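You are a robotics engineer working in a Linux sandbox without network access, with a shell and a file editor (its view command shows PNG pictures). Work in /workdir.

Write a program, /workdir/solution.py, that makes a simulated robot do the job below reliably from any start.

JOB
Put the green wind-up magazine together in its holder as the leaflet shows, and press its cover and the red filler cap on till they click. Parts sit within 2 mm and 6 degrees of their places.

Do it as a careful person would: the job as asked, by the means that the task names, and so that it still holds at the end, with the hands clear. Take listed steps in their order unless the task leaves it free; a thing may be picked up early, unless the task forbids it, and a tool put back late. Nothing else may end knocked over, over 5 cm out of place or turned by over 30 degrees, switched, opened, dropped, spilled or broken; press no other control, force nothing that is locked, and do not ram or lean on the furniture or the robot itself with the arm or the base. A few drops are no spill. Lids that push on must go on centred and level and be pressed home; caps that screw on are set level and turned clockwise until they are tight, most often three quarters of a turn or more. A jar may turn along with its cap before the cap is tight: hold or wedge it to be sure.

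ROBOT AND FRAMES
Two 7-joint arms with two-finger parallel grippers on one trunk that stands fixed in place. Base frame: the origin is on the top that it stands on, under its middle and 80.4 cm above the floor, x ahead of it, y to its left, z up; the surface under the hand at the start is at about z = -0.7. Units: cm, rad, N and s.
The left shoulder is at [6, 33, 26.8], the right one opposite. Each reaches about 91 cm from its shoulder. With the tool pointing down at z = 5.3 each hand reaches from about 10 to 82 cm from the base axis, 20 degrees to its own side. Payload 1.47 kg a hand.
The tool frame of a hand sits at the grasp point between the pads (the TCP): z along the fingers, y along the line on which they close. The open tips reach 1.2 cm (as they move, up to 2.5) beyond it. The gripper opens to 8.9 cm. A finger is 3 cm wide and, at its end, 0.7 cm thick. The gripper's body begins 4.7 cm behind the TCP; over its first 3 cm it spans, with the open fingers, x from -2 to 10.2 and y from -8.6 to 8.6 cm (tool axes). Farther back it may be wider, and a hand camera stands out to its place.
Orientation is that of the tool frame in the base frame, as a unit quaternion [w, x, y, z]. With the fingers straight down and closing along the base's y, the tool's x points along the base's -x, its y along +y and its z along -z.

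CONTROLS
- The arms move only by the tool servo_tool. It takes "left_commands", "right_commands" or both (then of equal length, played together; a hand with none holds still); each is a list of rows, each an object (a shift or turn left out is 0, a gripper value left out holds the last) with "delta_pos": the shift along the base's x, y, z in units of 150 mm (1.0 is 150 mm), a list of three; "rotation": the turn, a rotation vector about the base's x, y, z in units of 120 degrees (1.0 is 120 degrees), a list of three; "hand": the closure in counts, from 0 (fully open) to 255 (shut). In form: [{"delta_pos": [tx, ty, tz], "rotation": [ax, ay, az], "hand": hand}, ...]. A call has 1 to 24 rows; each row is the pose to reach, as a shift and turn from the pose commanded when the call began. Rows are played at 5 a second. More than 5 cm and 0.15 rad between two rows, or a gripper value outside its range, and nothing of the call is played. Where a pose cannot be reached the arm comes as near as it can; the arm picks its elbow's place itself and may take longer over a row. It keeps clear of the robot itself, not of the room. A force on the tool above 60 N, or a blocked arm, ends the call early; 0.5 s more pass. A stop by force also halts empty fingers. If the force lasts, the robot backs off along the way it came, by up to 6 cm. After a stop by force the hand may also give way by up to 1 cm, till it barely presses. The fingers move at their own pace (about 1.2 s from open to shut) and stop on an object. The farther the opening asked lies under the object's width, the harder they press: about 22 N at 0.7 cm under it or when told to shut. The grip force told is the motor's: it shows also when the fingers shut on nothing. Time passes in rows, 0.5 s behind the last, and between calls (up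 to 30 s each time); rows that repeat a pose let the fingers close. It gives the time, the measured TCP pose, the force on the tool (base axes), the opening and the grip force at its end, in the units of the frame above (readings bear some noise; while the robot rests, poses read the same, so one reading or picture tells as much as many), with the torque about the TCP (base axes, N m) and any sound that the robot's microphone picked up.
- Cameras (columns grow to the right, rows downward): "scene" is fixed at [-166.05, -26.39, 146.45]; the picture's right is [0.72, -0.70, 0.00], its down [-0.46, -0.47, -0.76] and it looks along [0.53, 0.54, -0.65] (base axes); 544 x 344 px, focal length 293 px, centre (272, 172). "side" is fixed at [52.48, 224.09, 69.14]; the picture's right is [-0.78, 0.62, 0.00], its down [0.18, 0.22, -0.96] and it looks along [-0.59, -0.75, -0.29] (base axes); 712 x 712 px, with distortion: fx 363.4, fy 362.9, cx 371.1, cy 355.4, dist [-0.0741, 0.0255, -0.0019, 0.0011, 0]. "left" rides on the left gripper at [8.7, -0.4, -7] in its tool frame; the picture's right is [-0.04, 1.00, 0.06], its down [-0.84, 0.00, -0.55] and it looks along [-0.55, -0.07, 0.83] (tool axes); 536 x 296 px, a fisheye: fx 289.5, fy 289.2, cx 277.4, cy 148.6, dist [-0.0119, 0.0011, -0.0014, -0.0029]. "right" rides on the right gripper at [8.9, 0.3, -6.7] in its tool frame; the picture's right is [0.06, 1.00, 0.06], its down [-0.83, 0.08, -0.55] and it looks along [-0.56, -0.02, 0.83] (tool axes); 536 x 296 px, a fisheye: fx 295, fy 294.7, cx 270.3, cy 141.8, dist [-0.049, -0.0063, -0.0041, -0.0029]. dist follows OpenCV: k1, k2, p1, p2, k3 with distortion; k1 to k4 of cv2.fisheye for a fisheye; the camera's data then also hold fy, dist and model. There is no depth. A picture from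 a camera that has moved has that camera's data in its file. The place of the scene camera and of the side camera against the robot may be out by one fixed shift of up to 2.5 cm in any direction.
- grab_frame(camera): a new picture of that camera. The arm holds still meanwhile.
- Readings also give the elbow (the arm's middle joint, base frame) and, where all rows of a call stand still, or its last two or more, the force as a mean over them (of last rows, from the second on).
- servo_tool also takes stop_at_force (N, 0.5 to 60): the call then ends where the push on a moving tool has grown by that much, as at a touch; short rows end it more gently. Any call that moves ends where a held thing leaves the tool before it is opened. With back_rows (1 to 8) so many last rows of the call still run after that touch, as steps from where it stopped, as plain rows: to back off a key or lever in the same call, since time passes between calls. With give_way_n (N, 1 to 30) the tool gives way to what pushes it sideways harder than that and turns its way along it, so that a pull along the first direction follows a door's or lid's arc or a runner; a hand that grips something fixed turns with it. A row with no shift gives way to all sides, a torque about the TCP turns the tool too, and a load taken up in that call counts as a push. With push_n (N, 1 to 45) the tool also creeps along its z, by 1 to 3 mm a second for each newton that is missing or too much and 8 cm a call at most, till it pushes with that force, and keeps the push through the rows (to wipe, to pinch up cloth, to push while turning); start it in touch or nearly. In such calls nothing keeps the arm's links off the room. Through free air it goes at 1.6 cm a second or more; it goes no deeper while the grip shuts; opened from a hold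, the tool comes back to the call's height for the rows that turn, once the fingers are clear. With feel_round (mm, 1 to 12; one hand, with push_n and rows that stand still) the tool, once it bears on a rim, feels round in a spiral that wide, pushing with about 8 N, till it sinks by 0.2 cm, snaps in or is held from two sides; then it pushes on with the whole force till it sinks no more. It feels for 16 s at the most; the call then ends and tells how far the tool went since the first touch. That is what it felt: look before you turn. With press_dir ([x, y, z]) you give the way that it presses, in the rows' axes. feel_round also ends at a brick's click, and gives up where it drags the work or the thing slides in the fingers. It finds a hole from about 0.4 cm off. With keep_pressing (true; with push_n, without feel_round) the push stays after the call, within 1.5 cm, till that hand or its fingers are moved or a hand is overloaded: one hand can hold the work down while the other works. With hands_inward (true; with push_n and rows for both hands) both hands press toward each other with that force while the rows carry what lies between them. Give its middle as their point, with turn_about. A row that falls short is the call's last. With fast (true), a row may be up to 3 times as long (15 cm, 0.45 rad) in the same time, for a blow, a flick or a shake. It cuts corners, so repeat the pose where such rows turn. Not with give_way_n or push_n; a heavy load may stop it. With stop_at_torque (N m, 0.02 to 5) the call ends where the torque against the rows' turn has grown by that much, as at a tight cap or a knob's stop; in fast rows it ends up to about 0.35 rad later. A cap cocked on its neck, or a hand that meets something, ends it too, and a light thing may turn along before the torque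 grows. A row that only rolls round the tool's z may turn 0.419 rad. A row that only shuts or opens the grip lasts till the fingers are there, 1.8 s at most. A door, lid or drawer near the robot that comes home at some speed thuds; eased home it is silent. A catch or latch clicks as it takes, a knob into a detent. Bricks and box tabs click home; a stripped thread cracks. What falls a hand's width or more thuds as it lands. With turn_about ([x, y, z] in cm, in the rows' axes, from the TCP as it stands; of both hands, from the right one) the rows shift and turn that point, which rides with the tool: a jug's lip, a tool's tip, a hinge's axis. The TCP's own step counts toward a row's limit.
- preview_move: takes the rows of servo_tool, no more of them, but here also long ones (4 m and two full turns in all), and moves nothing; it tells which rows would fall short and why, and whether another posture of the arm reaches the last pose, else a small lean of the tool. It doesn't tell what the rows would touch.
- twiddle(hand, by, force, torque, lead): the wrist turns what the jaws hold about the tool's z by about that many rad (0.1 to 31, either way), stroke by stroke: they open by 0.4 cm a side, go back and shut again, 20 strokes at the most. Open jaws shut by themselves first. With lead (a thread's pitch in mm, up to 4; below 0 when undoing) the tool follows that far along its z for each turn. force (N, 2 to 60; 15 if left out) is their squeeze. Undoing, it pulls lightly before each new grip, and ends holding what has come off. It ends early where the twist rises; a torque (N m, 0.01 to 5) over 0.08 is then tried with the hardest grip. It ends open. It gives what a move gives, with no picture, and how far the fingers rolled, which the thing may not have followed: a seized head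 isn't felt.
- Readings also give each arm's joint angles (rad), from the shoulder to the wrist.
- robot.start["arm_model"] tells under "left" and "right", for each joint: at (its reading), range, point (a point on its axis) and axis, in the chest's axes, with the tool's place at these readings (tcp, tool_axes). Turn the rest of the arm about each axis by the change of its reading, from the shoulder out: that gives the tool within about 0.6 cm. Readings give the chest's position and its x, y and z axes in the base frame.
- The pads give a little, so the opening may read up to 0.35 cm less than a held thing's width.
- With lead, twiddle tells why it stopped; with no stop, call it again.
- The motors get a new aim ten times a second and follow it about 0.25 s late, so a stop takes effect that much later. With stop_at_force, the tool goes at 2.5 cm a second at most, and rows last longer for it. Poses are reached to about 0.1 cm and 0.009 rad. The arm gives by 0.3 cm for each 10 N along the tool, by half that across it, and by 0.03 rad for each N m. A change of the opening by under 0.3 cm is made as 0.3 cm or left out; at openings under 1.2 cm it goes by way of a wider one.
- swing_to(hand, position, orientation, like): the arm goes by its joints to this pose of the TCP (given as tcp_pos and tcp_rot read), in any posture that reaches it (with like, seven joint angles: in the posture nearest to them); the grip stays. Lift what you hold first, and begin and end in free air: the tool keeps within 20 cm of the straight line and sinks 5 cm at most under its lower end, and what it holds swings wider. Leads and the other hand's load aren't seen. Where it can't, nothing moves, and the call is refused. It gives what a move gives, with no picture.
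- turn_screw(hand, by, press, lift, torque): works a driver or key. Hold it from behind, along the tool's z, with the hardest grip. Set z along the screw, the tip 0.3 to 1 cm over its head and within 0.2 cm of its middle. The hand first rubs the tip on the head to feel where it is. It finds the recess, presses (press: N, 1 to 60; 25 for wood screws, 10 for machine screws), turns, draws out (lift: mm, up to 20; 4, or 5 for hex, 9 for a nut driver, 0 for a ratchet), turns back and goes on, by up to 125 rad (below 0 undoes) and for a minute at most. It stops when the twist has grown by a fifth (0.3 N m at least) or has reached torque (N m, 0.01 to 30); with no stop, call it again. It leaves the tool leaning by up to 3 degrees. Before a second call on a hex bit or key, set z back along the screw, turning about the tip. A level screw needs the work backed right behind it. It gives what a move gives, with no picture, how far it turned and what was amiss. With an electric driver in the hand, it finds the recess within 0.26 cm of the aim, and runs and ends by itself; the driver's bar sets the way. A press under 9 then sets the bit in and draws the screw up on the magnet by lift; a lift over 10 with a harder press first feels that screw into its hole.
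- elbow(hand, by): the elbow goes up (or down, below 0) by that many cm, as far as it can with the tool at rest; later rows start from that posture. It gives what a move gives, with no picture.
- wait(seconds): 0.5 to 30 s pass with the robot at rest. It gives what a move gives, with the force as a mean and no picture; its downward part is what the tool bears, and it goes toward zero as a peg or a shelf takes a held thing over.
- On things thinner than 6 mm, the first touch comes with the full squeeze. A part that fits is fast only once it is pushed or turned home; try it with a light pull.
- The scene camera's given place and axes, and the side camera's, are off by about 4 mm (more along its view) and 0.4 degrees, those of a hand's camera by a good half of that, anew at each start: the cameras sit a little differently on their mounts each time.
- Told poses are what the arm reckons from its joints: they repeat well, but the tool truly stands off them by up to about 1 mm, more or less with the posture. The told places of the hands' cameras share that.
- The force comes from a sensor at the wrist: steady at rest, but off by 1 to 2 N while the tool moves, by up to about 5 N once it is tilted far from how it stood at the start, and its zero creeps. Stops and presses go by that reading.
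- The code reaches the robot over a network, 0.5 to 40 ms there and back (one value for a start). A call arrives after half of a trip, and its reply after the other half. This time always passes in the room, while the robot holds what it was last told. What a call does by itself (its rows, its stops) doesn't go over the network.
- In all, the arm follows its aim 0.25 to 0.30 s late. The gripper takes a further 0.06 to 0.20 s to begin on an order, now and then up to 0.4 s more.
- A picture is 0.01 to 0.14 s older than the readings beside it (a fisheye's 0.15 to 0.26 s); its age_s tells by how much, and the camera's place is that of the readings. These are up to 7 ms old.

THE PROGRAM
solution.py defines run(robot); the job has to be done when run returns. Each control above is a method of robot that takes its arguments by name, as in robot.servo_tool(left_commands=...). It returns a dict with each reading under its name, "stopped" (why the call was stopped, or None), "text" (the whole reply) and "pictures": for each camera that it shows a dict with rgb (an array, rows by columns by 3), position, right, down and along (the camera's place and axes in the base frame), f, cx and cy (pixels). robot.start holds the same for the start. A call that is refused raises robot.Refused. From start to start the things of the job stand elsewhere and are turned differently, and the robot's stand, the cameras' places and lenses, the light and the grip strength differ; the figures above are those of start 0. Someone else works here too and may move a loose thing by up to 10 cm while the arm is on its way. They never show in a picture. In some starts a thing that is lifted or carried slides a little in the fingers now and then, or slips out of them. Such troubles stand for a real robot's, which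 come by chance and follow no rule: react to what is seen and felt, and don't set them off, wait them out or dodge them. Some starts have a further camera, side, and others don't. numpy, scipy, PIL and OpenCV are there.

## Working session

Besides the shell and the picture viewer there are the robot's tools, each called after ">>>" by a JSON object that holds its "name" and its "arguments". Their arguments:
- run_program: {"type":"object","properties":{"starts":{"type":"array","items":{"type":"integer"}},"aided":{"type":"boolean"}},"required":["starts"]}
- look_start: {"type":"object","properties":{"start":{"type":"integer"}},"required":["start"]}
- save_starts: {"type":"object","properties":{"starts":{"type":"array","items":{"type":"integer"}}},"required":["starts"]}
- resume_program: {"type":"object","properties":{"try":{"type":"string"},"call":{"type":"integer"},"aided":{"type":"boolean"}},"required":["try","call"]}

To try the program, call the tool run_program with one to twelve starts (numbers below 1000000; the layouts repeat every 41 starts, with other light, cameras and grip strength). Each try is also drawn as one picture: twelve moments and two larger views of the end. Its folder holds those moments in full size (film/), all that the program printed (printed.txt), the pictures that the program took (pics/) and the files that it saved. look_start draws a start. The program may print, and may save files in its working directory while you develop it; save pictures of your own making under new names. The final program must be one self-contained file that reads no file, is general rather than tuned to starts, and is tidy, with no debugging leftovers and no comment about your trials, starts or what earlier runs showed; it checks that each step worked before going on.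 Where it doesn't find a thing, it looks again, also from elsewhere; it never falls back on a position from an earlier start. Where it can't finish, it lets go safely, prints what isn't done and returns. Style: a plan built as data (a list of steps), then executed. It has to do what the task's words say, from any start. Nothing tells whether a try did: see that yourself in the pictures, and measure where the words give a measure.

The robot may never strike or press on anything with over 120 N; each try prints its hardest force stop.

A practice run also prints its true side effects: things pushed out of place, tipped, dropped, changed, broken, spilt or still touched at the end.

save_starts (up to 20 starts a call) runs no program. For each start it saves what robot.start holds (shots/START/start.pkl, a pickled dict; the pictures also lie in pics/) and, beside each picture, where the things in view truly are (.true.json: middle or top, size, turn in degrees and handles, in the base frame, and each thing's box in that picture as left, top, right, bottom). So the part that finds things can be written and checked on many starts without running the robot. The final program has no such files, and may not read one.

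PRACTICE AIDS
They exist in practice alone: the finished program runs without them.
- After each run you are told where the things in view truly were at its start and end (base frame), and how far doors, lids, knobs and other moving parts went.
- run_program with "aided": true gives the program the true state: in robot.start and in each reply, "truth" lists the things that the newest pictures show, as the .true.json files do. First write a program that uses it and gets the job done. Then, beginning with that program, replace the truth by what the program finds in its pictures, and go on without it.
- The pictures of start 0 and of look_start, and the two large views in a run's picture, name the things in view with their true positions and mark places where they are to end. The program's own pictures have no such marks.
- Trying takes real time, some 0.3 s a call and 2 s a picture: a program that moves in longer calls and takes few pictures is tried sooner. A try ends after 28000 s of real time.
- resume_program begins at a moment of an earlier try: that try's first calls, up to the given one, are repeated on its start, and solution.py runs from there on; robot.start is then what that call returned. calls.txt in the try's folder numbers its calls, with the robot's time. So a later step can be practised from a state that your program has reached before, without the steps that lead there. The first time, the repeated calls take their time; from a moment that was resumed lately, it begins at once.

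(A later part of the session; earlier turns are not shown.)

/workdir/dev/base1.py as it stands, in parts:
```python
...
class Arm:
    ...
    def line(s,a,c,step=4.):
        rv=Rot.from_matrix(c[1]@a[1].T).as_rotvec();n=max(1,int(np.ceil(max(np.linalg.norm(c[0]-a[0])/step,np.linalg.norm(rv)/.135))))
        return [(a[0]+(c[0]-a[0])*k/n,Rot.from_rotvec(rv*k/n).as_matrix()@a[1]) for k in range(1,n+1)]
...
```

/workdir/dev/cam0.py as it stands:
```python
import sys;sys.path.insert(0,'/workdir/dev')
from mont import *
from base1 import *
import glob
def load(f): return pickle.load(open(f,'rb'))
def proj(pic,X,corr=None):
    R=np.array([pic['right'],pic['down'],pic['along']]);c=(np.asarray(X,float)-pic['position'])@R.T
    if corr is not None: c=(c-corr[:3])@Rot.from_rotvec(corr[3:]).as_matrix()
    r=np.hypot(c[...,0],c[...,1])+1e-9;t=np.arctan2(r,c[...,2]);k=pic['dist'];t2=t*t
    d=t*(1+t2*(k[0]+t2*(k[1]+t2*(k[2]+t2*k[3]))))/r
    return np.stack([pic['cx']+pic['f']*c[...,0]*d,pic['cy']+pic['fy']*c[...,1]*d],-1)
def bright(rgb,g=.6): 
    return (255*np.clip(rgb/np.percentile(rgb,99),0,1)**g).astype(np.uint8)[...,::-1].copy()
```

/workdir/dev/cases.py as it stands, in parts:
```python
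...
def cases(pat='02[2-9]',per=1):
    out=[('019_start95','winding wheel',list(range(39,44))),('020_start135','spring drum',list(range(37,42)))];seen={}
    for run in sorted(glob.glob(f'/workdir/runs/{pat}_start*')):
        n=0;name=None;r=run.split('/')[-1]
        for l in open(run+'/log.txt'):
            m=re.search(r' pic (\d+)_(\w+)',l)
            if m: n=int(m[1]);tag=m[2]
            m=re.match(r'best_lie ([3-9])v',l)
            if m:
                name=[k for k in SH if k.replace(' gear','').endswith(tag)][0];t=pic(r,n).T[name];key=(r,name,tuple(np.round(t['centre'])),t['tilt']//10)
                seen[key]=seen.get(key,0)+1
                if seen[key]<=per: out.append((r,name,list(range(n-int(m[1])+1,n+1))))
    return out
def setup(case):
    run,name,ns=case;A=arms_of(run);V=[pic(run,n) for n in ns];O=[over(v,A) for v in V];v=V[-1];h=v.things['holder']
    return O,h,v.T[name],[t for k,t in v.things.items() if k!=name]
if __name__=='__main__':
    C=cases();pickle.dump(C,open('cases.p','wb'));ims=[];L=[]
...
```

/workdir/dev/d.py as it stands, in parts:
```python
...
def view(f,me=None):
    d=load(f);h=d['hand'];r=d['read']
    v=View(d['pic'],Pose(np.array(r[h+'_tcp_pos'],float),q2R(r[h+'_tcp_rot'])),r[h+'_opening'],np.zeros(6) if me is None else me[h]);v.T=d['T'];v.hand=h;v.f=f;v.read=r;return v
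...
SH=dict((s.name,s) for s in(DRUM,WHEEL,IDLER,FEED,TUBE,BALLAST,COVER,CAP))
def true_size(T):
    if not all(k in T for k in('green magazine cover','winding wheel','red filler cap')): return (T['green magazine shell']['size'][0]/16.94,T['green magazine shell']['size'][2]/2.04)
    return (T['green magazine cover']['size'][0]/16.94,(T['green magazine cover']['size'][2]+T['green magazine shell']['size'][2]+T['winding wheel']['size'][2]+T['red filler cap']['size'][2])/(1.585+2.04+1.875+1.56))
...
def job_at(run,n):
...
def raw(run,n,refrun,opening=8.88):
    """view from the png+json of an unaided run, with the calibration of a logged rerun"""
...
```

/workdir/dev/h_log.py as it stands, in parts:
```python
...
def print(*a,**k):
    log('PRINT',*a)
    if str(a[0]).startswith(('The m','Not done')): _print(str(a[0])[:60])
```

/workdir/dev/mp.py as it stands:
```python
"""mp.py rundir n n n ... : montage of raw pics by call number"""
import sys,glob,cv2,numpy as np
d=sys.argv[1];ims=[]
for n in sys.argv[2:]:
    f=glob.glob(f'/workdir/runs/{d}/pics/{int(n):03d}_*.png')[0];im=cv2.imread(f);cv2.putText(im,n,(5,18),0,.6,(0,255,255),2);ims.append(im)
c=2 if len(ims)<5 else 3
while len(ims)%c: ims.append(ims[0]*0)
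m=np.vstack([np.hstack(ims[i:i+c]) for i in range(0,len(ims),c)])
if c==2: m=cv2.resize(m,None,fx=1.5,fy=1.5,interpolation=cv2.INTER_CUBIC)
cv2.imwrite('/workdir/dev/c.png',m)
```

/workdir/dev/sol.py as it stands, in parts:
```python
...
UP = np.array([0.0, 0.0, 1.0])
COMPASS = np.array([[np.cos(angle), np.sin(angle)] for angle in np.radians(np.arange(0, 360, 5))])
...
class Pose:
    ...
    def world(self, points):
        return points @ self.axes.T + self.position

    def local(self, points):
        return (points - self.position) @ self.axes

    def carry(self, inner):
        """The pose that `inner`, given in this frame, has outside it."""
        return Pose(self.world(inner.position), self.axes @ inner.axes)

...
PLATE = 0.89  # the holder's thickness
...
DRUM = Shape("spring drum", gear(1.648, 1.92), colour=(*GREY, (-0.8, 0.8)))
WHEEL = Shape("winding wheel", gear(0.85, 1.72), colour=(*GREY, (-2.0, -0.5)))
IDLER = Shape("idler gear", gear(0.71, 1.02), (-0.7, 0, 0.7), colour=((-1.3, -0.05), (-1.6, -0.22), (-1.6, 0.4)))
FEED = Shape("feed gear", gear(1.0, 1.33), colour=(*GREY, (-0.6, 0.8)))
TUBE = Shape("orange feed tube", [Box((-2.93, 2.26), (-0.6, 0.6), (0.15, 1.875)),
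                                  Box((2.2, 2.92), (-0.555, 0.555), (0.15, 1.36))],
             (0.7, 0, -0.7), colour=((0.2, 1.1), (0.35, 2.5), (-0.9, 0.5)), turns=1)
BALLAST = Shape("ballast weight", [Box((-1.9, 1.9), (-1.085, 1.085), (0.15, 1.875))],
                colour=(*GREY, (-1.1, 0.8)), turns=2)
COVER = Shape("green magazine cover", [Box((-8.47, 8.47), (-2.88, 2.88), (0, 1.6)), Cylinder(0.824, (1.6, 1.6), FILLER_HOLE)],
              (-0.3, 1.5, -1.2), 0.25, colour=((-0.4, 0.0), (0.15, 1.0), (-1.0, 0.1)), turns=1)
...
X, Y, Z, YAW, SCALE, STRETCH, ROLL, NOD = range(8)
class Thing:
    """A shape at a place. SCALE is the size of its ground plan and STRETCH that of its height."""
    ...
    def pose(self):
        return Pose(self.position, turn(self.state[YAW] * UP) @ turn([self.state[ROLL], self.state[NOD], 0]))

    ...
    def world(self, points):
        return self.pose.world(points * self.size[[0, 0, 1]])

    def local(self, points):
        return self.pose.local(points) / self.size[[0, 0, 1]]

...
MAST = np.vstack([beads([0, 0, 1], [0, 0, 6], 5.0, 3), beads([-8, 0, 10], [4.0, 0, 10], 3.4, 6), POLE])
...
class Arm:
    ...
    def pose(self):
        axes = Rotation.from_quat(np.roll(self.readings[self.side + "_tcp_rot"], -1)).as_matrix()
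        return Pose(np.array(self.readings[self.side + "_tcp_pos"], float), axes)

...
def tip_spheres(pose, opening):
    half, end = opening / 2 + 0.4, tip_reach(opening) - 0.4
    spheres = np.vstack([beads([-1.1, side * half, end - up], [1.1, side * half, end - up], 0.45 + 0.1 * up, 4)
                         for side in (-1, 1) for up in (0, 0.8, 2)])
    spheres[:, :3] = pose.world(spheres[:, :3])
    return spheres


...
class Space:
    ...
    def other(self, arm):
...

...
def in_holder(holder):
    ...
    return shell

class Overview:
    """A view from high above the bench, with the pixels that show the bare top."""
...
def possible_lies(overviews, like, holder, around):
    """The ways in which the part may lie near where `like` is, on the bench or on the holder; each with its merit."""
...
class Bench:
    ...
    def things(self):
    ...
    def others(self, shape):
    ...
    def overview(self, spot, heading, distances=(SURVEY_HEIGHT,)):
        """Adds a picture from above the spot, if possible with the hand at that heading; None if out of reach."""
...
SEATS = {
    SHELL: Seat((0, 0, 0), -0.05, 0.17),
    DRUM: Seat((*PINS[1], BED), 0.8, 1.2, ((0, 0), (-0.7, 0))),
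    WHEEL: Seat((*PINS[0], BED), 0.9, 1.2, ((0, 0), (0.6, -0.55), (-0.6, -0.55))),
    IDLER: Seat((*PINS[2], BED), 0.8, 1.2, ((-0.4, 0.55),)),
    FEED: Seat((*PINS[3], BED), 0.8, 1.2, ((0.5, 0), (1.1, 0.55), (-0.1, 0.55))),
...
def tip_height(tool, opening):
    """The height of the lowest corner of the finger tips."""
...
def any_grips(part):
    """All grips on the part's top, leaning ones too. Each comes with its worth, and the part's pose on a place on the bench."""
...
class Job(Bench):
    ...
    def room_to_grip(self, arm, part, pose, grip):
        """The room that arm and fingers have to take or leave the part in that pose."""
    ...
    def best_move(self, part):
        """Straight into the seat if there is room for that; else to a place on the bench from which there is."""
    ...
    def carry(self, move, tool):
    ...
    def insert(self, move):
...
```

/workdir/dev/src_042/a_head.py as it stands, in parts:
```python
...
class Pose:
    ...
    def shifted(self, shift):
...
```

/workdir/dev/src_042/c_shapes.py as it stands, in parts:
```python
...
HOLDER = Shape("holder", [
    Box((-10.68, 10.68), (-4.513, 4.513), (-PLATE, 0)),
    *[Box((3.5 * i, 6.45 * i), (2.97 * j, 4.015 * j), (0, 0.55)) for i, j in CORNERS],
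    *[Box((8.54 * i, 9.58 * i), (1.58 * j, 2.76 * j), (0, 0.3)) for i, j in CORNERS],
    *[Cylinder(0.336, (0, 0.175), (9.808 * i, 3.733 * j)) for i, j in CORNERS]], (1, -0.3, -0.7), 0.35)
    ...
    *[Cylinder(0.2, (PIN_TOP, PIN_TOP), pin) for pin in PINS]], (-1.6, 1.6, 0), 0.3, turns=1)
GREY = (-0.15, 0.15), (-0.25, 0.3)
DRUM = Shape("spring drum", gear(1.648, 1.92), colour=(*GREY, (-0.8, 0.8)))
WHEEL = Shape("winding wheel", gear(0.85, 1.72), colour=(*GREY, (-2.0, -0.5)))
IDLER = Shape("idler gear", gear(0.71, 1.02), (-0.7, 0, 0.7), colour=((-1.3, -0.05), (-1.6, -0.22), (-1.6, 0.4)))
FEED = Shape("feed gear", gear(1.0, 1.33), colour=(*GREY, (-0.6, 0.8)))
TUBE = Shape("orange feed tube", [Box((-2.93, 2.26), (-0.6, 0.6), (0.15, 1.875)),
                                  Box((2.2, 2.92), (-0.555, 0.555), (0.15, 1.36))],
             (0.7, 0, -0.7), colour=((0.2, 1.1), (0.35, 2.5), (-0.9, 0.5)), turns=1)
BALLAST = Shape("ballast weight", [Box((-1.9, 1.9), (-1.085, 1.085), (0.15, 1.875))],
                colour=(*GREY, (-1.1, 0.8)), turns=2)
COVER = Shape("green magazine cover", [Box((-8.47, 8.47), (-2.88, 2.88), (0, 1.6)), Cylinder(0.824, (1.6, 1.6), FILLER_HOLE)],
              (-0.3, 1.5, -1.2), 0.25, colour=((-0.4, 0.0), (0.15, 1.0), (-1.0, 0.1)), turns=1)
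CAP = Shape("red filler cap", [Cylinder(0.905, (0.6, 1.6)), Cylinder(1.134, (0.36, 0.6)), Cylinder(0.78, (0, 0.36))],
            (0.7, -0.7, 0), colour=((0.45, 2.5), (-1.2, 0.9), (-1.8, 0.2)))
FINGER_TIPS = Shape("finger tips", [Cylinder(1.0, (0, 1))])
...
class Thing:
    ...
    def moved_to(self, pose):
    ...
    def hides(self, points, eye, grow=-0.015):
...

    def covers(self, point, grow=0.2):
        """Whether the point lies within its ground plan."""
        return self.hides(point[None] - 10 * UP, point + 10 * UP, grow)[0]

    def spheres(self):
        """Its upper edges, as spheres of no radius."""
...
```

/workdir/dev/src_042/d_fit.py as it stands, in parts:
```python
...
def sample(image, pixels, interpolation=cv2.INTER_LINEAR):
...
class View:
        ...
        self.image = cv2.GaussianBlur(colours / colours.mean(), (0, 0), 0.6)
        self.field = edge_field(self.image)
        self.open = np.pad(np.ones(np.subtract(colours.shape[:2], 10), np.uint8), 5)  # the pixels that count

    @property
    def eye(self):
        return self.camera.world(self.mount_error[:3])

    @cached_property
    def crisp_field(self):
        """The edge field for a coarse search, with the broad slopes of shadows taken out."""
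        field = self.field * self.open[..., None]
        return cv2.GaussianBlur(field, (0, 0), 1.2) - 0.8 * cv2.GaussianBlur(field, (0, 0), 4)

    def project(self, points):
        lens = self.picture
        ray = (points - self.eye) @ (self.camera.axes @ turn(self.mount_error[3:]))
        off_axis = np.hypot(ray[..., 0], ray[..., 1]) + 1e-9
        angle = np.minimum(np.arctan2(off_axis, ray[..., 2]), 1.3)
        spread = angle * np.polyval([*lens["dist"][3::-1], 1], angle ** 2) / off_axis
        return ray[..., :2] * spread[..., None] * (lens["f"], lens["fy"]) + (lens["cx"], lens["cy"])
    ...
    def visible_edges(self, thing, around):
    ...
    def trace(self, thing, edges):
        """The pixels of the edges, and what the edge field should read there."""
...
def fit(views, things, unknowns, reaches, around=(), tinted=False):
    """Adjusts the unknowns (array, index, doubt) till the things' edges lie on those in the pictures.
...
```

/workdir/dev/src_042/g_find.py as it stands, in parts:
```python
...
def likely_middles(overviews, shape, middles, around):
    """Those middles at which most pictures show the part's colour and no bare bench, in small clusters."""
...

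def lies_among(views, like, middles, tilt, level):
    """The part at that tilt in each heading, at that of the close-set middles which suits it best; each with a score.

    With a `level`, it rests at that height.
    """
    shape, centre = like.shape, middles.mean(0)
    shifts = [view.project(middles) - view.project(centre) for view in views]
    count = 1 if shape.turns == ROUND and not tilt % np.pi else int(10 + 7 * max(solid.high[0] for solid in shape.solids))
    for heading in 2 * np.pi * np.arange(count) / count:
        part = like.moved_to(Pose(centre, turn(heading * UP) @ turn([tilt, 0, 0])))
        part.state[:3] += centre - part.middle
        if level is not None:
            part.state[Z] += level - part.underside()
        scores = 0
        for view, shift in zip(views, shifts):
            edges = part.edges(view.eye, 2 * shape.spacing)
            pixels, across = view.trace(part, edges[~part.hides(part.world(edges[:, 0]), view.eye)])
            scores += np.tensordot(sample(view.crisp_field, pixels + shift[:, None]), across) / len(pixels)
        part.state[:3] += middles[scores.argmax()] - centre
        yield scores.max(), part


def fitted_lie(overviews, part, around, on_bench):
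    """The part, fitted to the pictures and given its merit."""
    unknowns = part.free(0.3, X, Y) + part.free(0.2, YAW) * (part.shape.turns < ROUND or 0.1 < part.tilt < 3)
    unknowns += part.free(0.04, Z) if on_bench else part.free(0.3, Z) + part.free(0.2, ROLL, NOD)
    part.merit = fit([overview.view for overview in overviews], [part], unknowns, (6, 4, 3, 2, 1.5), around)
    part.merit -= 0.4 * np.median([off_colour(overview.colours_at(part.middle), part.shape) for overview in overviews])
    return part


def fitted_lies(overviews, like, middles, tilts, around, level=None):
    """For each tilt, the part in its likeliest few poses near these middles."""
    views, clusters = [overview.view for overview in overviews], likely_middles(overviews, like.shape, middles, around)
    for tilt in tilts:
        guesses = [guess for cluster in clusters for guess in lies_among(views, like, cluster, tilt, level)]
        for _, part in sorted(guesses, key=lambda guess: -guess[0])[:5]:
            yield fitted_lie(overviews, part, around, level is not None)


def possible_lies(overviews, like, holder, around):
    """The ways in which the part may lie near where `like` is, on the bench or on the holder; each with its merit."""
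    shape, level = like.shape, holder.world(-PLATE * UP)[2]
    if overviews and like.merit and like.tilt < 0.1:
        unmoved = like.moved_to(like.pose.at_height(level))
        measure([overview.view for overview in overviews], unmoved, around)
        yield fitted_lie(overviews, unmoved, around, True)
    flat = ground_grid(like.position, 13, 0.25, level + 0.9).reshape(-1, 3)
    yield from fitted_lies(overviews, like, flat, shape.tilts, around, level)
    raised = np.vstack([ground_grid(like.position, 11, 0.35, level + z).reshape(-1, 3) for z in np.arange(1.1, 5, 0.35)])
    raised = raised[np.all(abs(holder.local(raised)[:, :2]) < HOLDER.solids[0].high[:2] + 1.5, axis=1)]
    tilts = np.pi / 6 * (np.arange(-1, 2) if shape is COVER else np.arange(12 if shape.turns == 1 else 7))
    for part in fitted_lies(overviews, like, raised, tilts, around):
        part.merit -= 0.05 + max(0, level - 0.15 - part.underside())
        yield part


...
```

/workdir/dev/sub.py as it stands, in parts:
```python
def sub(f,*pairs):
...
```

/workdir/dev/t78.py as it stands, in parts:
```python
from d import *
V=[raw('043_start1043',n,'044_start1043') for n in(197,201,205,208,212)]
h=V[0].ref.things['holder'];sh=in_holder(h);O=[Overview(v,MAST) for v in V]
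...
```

View /workdir/dev/c.png

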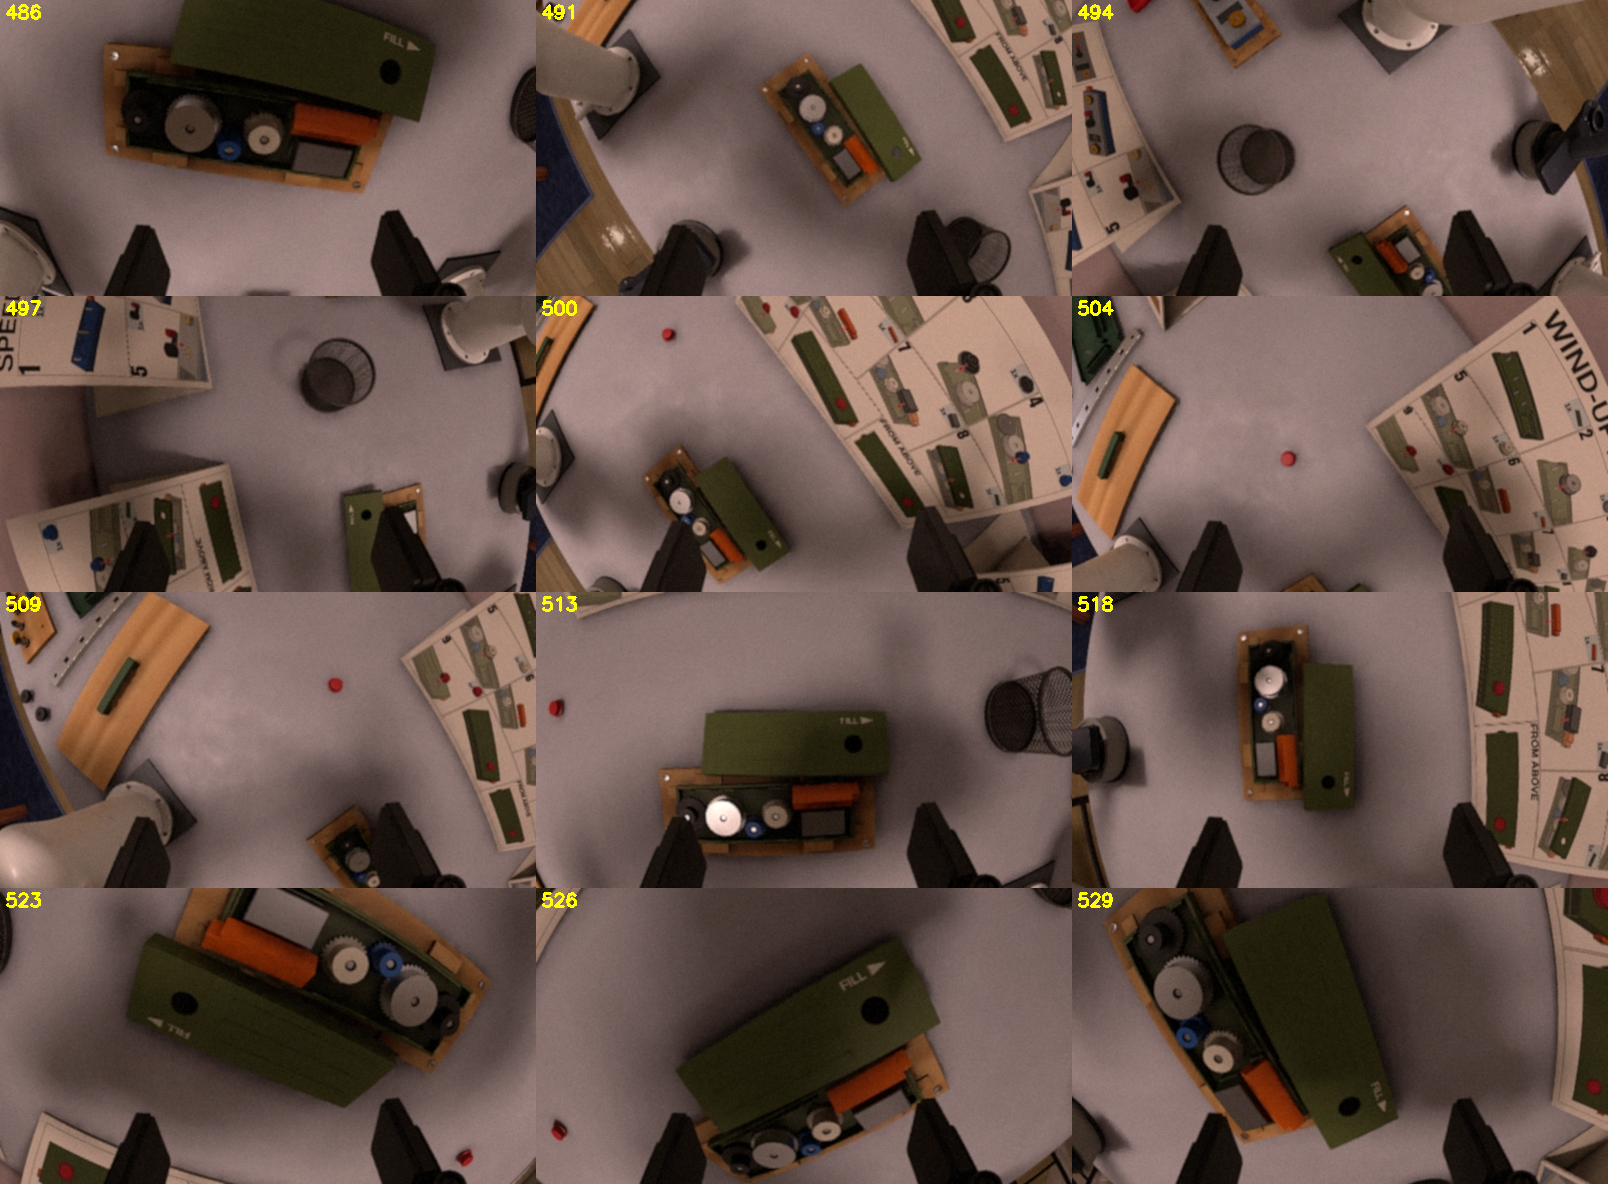

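```bash
cd /workdir; python dev/mp.py 043_start1046 533 537 540 550 569 573 577 587 606 610 613 623; sed -n 425,475p runs/043_start1046/calls.txt | awk '{printf "%s:%s ",$1,substr($4,1,5)}'; cat dev/det_base.txt | wc -l
```

```text
425:swing 426:swing 427:wait 428:grab_ 429:swing 430:swing 431:wait 432:grab_ 433:swing 434:wait 435:grab_ 436:swing 437:wait 438:grab_ 439:swing 440:swing 441:wait 442:grab_ 443:swing 444:wait 445:grab_ 446:swing 447:wait 448:grab_ 449:swing 450:wait 451:grab_ 452:swing 453:swing 454:wait 455:grab_ 456:swing 457:swing 458:swing 459:wait 460:grab_ 461:swing 462:swing 463:wait 464:grab_ 465:swing 466:swing 467:swing 468:wait 469:grab_ 470:swing 471:swing 472:wait 473:grab_ 474:swing 475:wait 6
```

View /workdir/dev/c.png

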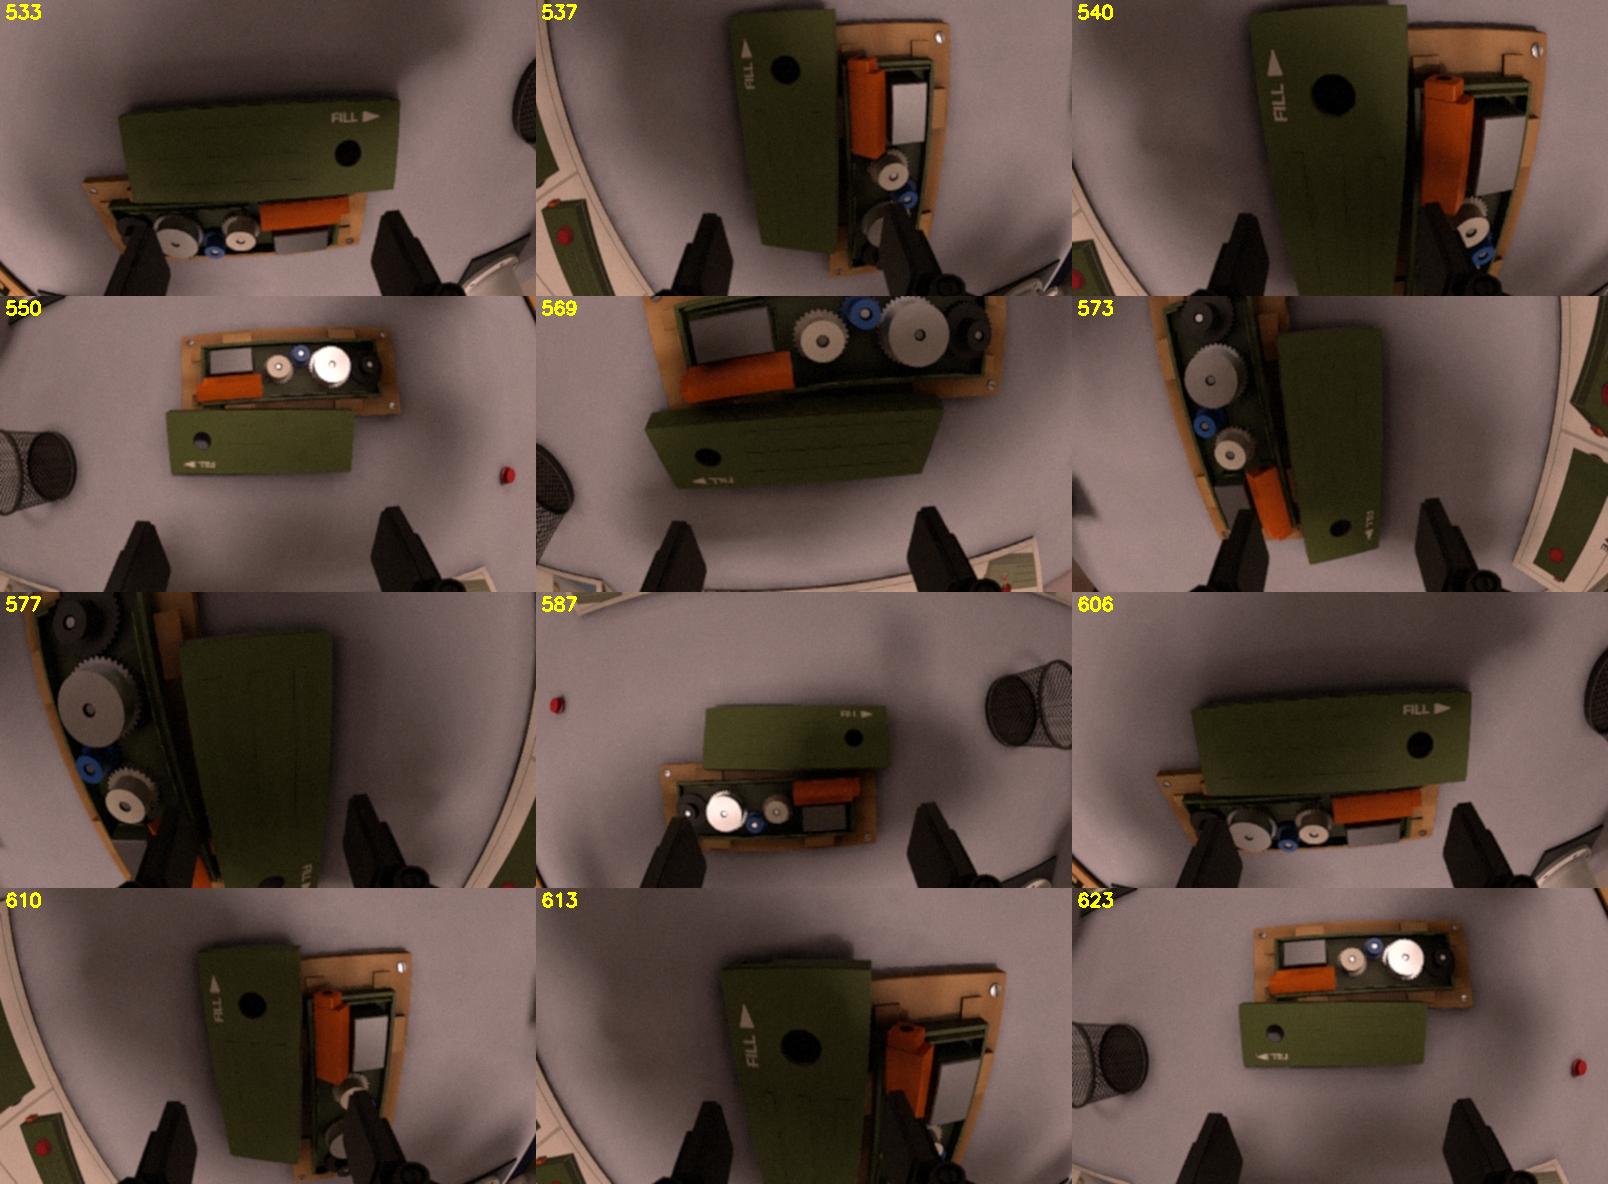

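```bash
cd /workdir/dev; ls ../runs/044_start1046/*cover.pkl | head -3; grep -n "" ../runs/043_start1046/calls.txt | awk '$4=="grab_frame"{n++; printf "\n%s:pic%d ",$1,n} $4!="grab_frame"{printf "%s(%s) ",substr($4,1,5),$2}' | sed -n 78,95p | cut -c1-220; cat > t79.py <<'E'
from d import *
run='044_start1046';n=int(sorted(glob.glob(f'../runs/{run}/*cover.pkl'))[0].split('/')[-1][:3])
j=job_at(run,n)
for s in(DRUM,WHEEL,IDLER,FEED,TUBE,BALLAST): j.fitted[s]=j.loose.pop(s)
V=[raw('043_start1046',k,run) for k in(513,518,523,526,529)];O=[Overview(v,MAST) for v in V];h=j.holder
last=Thing(COVER,np.array([36,-1,j.level]),h.state[YAW],h.size)
R=sorted(possible_lies(O,last,h,j.others(COVER)),key=lambda p:-p.merit)
for p in R[:5]: print('%.2f tilt %.0f'%(p.merit,np.degrees(p.tilt)),p.middle,h.local(p.middle),np.degrees(p.state[YAW]))
p=j.loose[COVER]=R[0];pickle.dump(p.state,open('t79.p','wb'))
m=j.best_move(p);t=p.pose.carry(m.grip);print(m.arm.side,m.into_seat,m.grip.position,m.grip.axes[2],'tipz',tip_height(t,m.grip.width)-h.state[Z],j.room_to_grip(m.arm,p,p.pose,m.grip))
print(h.local(tip_spheres(t,m.grip.width+.55)[:,:3])[[0,3,12,15]])
G=[(min(w,j.room_to_grip(m.arm,p,p.pose,g)),w,g) for w,g,_ in any_grips(p)]
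for r,w,g in sorted(G,key=lambda e:-e[0])[:12]: print('%.2f %.2f'%(r,w),g.position,g.axes[2],g.axes[0,0].round())
E
OMP_NUM_THREADS=1 python t79.py
```

```text
../runs/044_start1046/062_cover.pkl
../runs/044_start1046/063_cover.pkl
../runs/044_start1046/064_cover.pkl
412:412:pic77 servo(679.5) servo(683.0) servo(688.9) servo(692.0) servo(693.5) swing(696.5) swing(697.9) swing(699.2) servo(700.8) wait(701.8) 
423:423:pic78 swing(703.3) swing(704.6) swing(705.9) wait(706.9) 
428:428:pic79 swing(709.1) swing(710.7) wait(711.7) 
432:432:pic80 swing(714.9) wait(715.9) 
435:435:pic81 swing(718.6) wait(719.7) 
438:438:pic82 swing(748.1) swing(749.5) wait(750.5) 
442:442:pic83 swing(755.4) wait(756.4) 
445:445:pic84 swing(757.6) wait(758.7) 
448:448:pic85 swing(762.8) wait(763.8) 
451:451:pic86 swing(765.2) swing(767.1) wait(768.1) 
455:455:pic87 swing(769.9) swing(770.9) swing(771.9) wait(772.9) 
460:460:pic88 swing(776.8) swing(778.0) wait(779.1) 
464:464:pic89 swing(781.3) swing(782.4) swing(783.7) wait(784.7) 
469:469:pic90 swing(788.4) swing(791.6) wait(792.6) 
473:473:pic91 swing(795.7) wait(796.7) 
476:476:pic92 swing(799.5) wait(800.5) 
479:479:pic93 swing(829.9) wait(830.9) 
482:482:pic94 servo(833.5) swing(835.9) wait(836.9) 
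0.43 tilt 0 [36.55 -1.98  0.16] [ 3.49  6.4  -0.11] -95.550826507266
0.41 tilt 0 [36.55 -1.97  0.16] [ 3.48  6.4  -0.11] 84.42944156172763
0.36 tilt 0 [36.98  2.42  0.14] [-0.7   6.62 -0.13] 84.35251613241932
0.29 tilt 3 [29.85  2.05  1.19] [-0.05 -0.11  0.92] -93.85024515463986
0.29 tilt 5 [30.86 -0.04  3.4 ] [1.9  0.93 3.12] 83.89336526813214
left False [-4.5   0.    3.12] [ 0.  0. -1.] tipz 0.1377433178463769 -0.014153725904932024
[[ 0.09  3.05  0.66]
 [-2.    3.16  0.66]
 [ 0.45 10.08  0.66]
 [-1.63 10.19  0.66]]
-0.01 0.80 [-4.5   0.    3.12] [ 0.  0. -1.] -1.0
-0.01 0.80 [-4.5  -0.    3.12] [ 0.  0. -1.] 1.0
-0.05 0.80 [-3.    0.    3.12] [ 0.  0. -1.] -1.0
-0.05 0.80 [-3.   -0.    3.12] [ 0.  0. -1.] 1.0
-0.08 0.80 [-1.5   0.    3.12] [ 0.  0. -1.] -1.0
-0.08 0.80 [-1.5  -0.    3.12] [ 0.  0. -1.] 1.0
-inf 5.20 [0.   0.   2.36] [ 0.  0. -1.] 1.0
-inf 5.20 [-0.    0.    2.36] [ 0.  0. -1.] -1.0
-inf 5.20 [1.3  0.   2.36] [ 0.  0. -1.] 1.0
-inf 5.20 [-1.3   0.    2.36] [ 0.  0. -1.] -1.0
-inf 5.20 [-1.3  -0.    2.36] [ 0.  0. -1.] 1.0
-inf 5.20 [ 1.3  -0.    2.36] [ 0.  0. -1.] -1.0
```

```bash
cd /workdir/dev; cat > t80.py <<'E'
"""t80.py tag [mk]: benchmark of possible_lies on all recorded examine cases"""
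from cases import *
from multiprocessing import Pool
def setup2(c):
    if c[0]=='raw':
        _,run,ref,name,ns,T=c;V=[raw(run,n,ref) for n in ns];h=V[0].ref.things['holder'];sh=in_holder(h)
        fitted=[Thing(s,sh.world(np.array(SEATS[s].at)),h.state[YAW],h.size) for s in(DRUM,WHEEL,IDLER,FEED,TUBE,BALLAST)] if 'cover' in name else []
        return [Overview(v,MAST) for v in V],h,T,[h,sh]+fitted,name,run
    return (*setup(c),c[1],c[0])
def job(i):
    O,h,T,around,name,run=setup2(C[i]);sh=SH[name];t=time.process_time();level=h.world(-PLATE*UP)[2]
    last=Thing(sh,np.r_[T['centre'][:2]+COMPASS[i*13%72]*3,level],0,h.size)
    R=list(possible_lies(O,last,h,around));m=lambda p:p.merit-.01*np.linalg.norm(p.middle-last.middle)
    good=lambda p:np.linalg.norm(T['centre']-p.middle)<.55 and abs(np.degrees(p.tilt)-T['tilt'])%(180 if sh is BALLAST else 999)<(5 if sh is COVER else 14)
    b=max(R,key=m);g=max([m(p) for p in R if good(p)],default=0);f=max([m(p) for p in R if not good(p)],default=0)
    return i,run.replace('start',''),name.split()[-2:][0],T['tilt'],g,f,np.degrees(b.tilt),np.linalg.norm(T['centre']-b.middle),time.process_time()-t
if len(sys.argv)>2 and sys.argv[2]=='mk':
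    C=cases('0[2-4][0-9]')
    C=[c for c in C if c[0][:3] not in('020','021') or c[0]=='020_start135']
    C+=[('raw','043_start1043','044_start1043','spring drum',(197,201,205,208,212),dict(centre=np.array([26.2,13.1,1.9]),tilt=100)),('raw','043_start1046','044_start1046','green magazine cover',(513,518,523,526,529),dict(centre=np.array([36.4,-1.9,.9]),tilt=14))]
    pickle.dump(C,open('cases2.p','wb'));print(len(C));sys.exit()
C=load('cases2.p')
if __name__=='__main__':
    cv2.setNumThreads(1);R=[]
    I=[int(a) for a in sys.argv[2:]] or range(len(C))
    for r in Pool(2).imap(job,I):
        R.append(r);pickle.dump(R,open(f'lie_{sys.argv[1]}.p','wb'))
        if len(sys.argv)>2 or r[4]<max(r[5],.3)+.03: print('%d %s %s tilt %d: good %.2f false %.2f best tilt %.0f d %.1f %.0fs'%r,flush=True)
    print(len(R),'ok',sum(r[4]>max(r[5],.3) for r in R),'mean good %.3f false %.3f t %.0f'%tuple(np.mean([r[k] for r in R]) for k in(4,5,8)))
E
OMP_NUM_THREADS=1 python t80.py x mk; sleep 500; wc -l det_base.txt
```

```text
51 det_base.txtTraceback (most recent call last):
  File "/workdir/dev/t80.py", line 18, in <module>
    C=cases('0[2-4][0-9]')
  File "/workdir/dev/cases.py", line 8, in cases
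    for l in open(run+'/log.txt'):
             ~~~~^^^^^^^^^^^^^^^^
FileNotFoundError: [Errno 2] No such file or directory: '/workdir/runs/029_start1000/log.txt'
```

```bash
cd /workdir/dev; sed -i "s|for run in sorted(glob.glob(f'/workdir/runs/{pat}_start\*')):|for run in sorted(os.path.dirname(f) for f in glob.glob(f'/workdir/runs/{pat}_start*/log.txt')):|" cases.py; OMP_NUM_THREADS=1 python t80.py x mk; sleep 540; wc -l det_base.txt
```

```text
178
94 det_base.txt
```

```bash
cd /workdir; cp dev/sol.py dev/sol_base.py; cat src/a_head.py | sed -n 1,25p; sleep 420; wc -l dev/det_base.txt; cd dev; python t76.py base
```

```text
"""Assembles the green wind-up magazine in its holder.

The hand cameras survey the bench, are calibrated on the holder, and measure
every part by fitting its edges. Lengths are in cm, angles in rad, forces in N.
"""
from dataclasses import dataclass
from functools import cached_property
from itertools import chain, islice, product

import cv2
import numpy as np
from scipy import ndimage
from scipy.spatial.transform import Rotation

UP = np.array([0.0, 0.0, 1.0])
COMPASS = np.array([[np.cos(angle), np.sin(angle)] for angle in np.radians(np.arange(0, 360, 5))])
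FULL_OPENING = 8.88


class Trouble(Exception):
    """A step did not work."""


def turn(vector):
    """The matrix of a rotation vector."""
128 dev/det_base.txt
base 128
  cover    true p5 54 min 33  <CLEAR  1  false p90 42 max 53 >CLEAR 12  wrong: 
  tube     true p5 47 min 37  <CLEAR  2  false p90 35 max 45 >CLEAR 2  wrong: 321:35
  cap      true p5 61 min 24  <CLEAR  1  false p90 21 max 49 >CLEAR 2  wrong: 
  idler    true p5 53 min 48  <CLEAR  0  false p90 16 max 26 >CLEAR 0  wrong: 
  wheel    true p5 54 min 27  <CLEAR  2  false p90 37 max 50 >CLEAR 4  wrong: 73:22 309:32 1047:31
  feed     true p5 47 min 42  <CLEAR  0  false p90 39 max 43 >CLEAR 1  wrong: 
  drum     true p5 45 min 38  <CLEAR  3  false p90 41 max 48 >CLEAR 8  wrong: 75:31
  ballast  true p5 43 min 33  <CLEAR  6  false p90 33 max 40 >CLEAR 0  wrong: 75:31 1008:38
```

```bash
cd /workdir/dev; (OMP_NUM_THREADS=1 nohup python t80.py base > lie_base.txt 2>&1 &); sleep 5; cd /workdir; cat > /tmp/e1.py <<'E'
import sys;sys.path.insert(0,'dev')
from sub import sub
sub('src/c_shapes.py',
'GREY = (-0.15, 0.15), (-0.25, 0.3)','GREY = (-0.2, 0.2), (-0.25, 0.3)',
'colour=(*GREY, (-0.8, 0.8))','colour=(*GREY, (-1.0, 0.9))',
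'colour=(*GREY, (-2.0, -0.5))','colour=(*GREY, (-3.2, -0.5))',
'((-1.3, -0.05), (-1.6, -0.22), (-1.6, 0.4))','((-1.3, -0.05), (-1.6, -0.18), (-2.0, 0.4))',
'colour=(*GREY, (-0.6, 0.8))','colour=(*GREY, (-0.8, 0.8))',
'((0.2, 1.1), (0.35, 2.5), (-0.9, 0.5))','((0.25, 1.1), (0.1, 2.5), (-1.4, 0.5))',
'colour=(*GREY, (-1.1, 0.8))','colour=(*GREY, (-1.3, 0.8))',
'((-0.4, 0.0), (0.15, 1.0), (-1.0, 0.1))','((-0.4, 0.0), (0.15, 1.0), (-1.3, 0.1))',
'((0.45, 2.5), (-1.2, 0.9), (-1.8, 0.2))','((0.42, 2.5), (-1.2, 1.0), (-2.1, 0.2))')
sub('src/a_head.py','from functools import cached_property\n','')
sub('src/d_fit.py',
'''    @cached_property
    def crisp_field(self):
        """The edge field for a coarse search, with the broad slopes of shadows taken out."""
        field = self.field * self.open[..., None]
''','''    def crisp_field(self, around):
        """The edge field for a coarse search, without the edges of known things and the broad slopes of shadows."""
        known = np.zeros_like(self.field)
        for thing in around:
            edges = self.visible_edges(thing, around)
            strokes = self.project(thing.world(edges[:, :1] + edges[:, 1:2] * [[-0.5], [0.5]] * thing.shape.spacing))
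            for (start, end), across in zip(strokes.round().astype(int), self.trace(thing, edges)[1]):
                cv2.line(known, start, end, across, 3)
        field = (self.field - known * (self.field * known).sum(2, keepdims=True).clip(0)) * self.open[..., None]
''')
sub('src/g_find.py',
'''def lies_among(views, like, middles, tilt, level):
    """The part at that tilt in each heading, at that of the close-set middles which suits it best; each with a score.

    With a `level`, it rests at that height.
    """
    shape, centre = like.shape, middles.mean(0)
    shifts = [view.project(middles) - view.project(centre) for view in views]
''','''def lies_among(fields, like, middles, tilt, level):
    """The part at that tilt in each heading, at that of the close-set middles which suits it best; each with a score.

    `fields` holds an edge field for each view. With a `level`, the part rests at that height.
    """
    shape, centre = like.shape, middles.mean(0)
    shifts = [view.project(middles) - view.project(centre) for view in fields]
''',
'for view, shift in zip(views, shifts):','for view, shift in zip(fields, shifts):',
'sample(view.crisp_field, pixels','sample(fields[view], pixels',
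'''    part.merit = fit([overview.view for overview in overviews], [part], unknowns, (6, 4, 3, 2, 1.5), around)
''','''    part.merit = fit([overview.view for overview in overviews], [part], unknowns, (6, 4, 3, 2, 1.5), around)
    if on_bench and any(other.covers(part.spheres()[:, :3], -0.3) for other in around if other.shape is HOLDER):
        return fitted_lie(overviews, part.moved_to(part.pose.shifted(PLATE / 2 * UP)), around, False)
''',
'''    views, clusters = [overview.view for overview in overviews], likely_middles(overviews, like.shape, middles, around)
    for tilt in tilts:
        guesses = [guess for cluster in clusters for guess in lies_among(views, like, cluster, tilt, level)]
''','''    fields = {overview.view: overview.view.crisp_field(around) for overview in overviews}
    clusters = likely_middles(overviews, like.shape, middles, around)
    for tilt in tilts:
        guesses = [guess for cluster in clusters for guess in lies_among(fields, like, cluster, tilt, level)]
''',
'''    tilts = np.pi / 6 * (np.arange(-1, 2) if shape is COVER else np.arange(12 if shape.turns == 1 else 7))
    for part in fitted_lies(overviews, like, raised, tilts, around):''','''    tilts = {COVER: range(-30, 31, 15), TUBE: range(0, 360, 30), BALLAST: range(0, 181, 30)}.get(shape, np.linspace(0, 180, 8))
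    for part in fitted_lies(overviews, like, raised, np.radians(tilts), around):''')
sub('src/c_shapes.py','''    def covers(self, point, grow=0.2):
        """Whether the point lies within its ground plan."""
        return self.hides(point[None] - 10 * UP, point + 10 * UP, grow)[0]
''','''    def covers(self, points, grow=0.2):
        """Whether the point, or any of several, lies within its ground plan."""
        return self.hides(np.atleast_2d(points) - 10 * UP, self.position + 1e4 * UP, grow).any()
''')
E
python /tmp/e1.py; cat dev/sub.py | head -20; grep -n "def unit" -A3 src/a_head.py; dev/build.sh dev/h_log.py; cd dev; OMP_NUM_THREADS=1 python t80.py t 176 177
```

```text
def sub(f,*pairs):
    f='/workdir/'+f;s=open(f).read()
    for a,b in zip(pairs[::2],pairs[1::2]):
        if isinstance(a,tuple): i=s.index(a[0]);j=s.index(a[1],i) if a[1] else len(s);s=s[:i]+b+s[j:]
        else: assert s.count(a)==1,(f,a,s.count(a));s=s.replace(a,b)
    open(f,'w').write(s)
36:def unit(vectors):
37-    return vectors / (np.linalg.norm(vectors, axis=-1, keepdims=True) + 1e-12)
38-
39-
2134 solution.py
176 043_1043 spring tilt 100: good 0.39 false 0.26 best tilt 100 d 0.1 37s
177 043_1046 magazine tilt 14: good 0.62 false 0.29 best tilt 14 d 0.1 49s
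2 ok 2 mean good 0.506 false 0.272 t 43
```

```bash
cd /workdir; grep -n "upset" src/*.py | cut -c1-140; cat dev/h_drop.py; cat dev/lie_base.txt
```

```text
src/h_bench.py:33:        self.upset = set()    # shapes that may have toppled or been lifted out of place
src/h_bench.py:255:            if (merit < CLEAR or shape in self.upset) and self.overview(last.position, heading + quarter, distances):
src/h_bench.py:259:        if shape in self.upset or (merit < FAIR and likely) or (merit < CLEAR and self.holder.covers(last.position, 4)):
src/h_bench.py:260:            self.examine(self.loose[shape] if merit > CLEAR else last, FAIR if shape in self.upset else CLEAR)
src/i_job.py:271:            self.upset.add(move.part.shape)
src/i_job.py:289:            self.upset.add(SHELL)
src/i_job.py:309:                self.upset.add(part.shape)
src/i_job.py:310:            if part.shape not in self.upset:
src/i_job.py:317:            self.upset.discard(part.shape)
src/i_job.py:407:            self.upset.add(SHELL)
src/i_job.py:427:            self.upset.add(shape)
src/i_job.py:438:                self.upset.remove(SHELL)
src/i_job.py:469:            if move.into_seat and SHELL in self.upset and COVER not in self.fitted:
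RNG=[None];DROPPED=set();HELP=True;P_DROP=1.0
_line_up=Job.line_up
def line_up(s,move):
    sh,arm=move.part.shape,move.arm
    if RNG[0] is None: RNG[0]=np.random.default_rng(int(abs(s.holder.state[:3].sum())*1e4))
    R=RNG[0]
    if sh in DROPPED or R.random()>P_DROP: DROPPED.add(sh);return _line_up(s,move)
    DROPPED.add(sh);tool=s.holder.pose.carry(move.goal).at_height(s.carry_level).carry(move.grip)
    for k in range(60):
        if k%20==0: bench=R.random()<.6 and sh is not COVER
        if bench:
            P=[t.position for t in s.free_places(move.part,[0])];p=P[R.integers(len(P))]
            spin=turn(tool.axes[:,1 if sh.turns==ROUND or sh is BALLAST else 0]*R.choice([-1,1])*R.uniform(1.0,1.35))
            pose=Pose(np.r_[p[:2],s.level+7.5],spin@tool.axes)
            if sh.turns==ROUND: pose=pose.turned(R.uniform(-1.5,1.5))
        else: pose=Pose(np.r_[s.holder.world(R.uniform(-1,1,3)*(10,5.2,0))[:2],tool.position[2]],tool.axes)
        if s.space.room_at(arm,[pose],arm.opening,NO_LOAD)>1.5 and hand_height(pose)>s.level+3.5 and (lambda q:q[5]*np.cos(q[4]))(arm.posture(pose))>.3: break
    else: return _line_up(s,move)
    s.carry(move,pose);log('DROP',sh.name,'bench' if bench else 'holder');arm.set_opening(move.grip.width+1.2);arm.rest();arm.rise(arm.aim.position[2]+2);arm.set_opening(0);s.check_hold()
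Job.line_up=line_up
_co=carry_out
def carry_out(job,step,robot):
    step.tries=min(step.tries,8)
    if step.what.startswith('press') and step.arguments[0] not in job.fitted: return True
    ok=_co(job,step,robot)
    if not ok: log('GAVE UP',step.what)
    return ok
13 022_182 feed tilt 180: good 0.64 false 0.62 best tilt 180 d 0.0 29s
```

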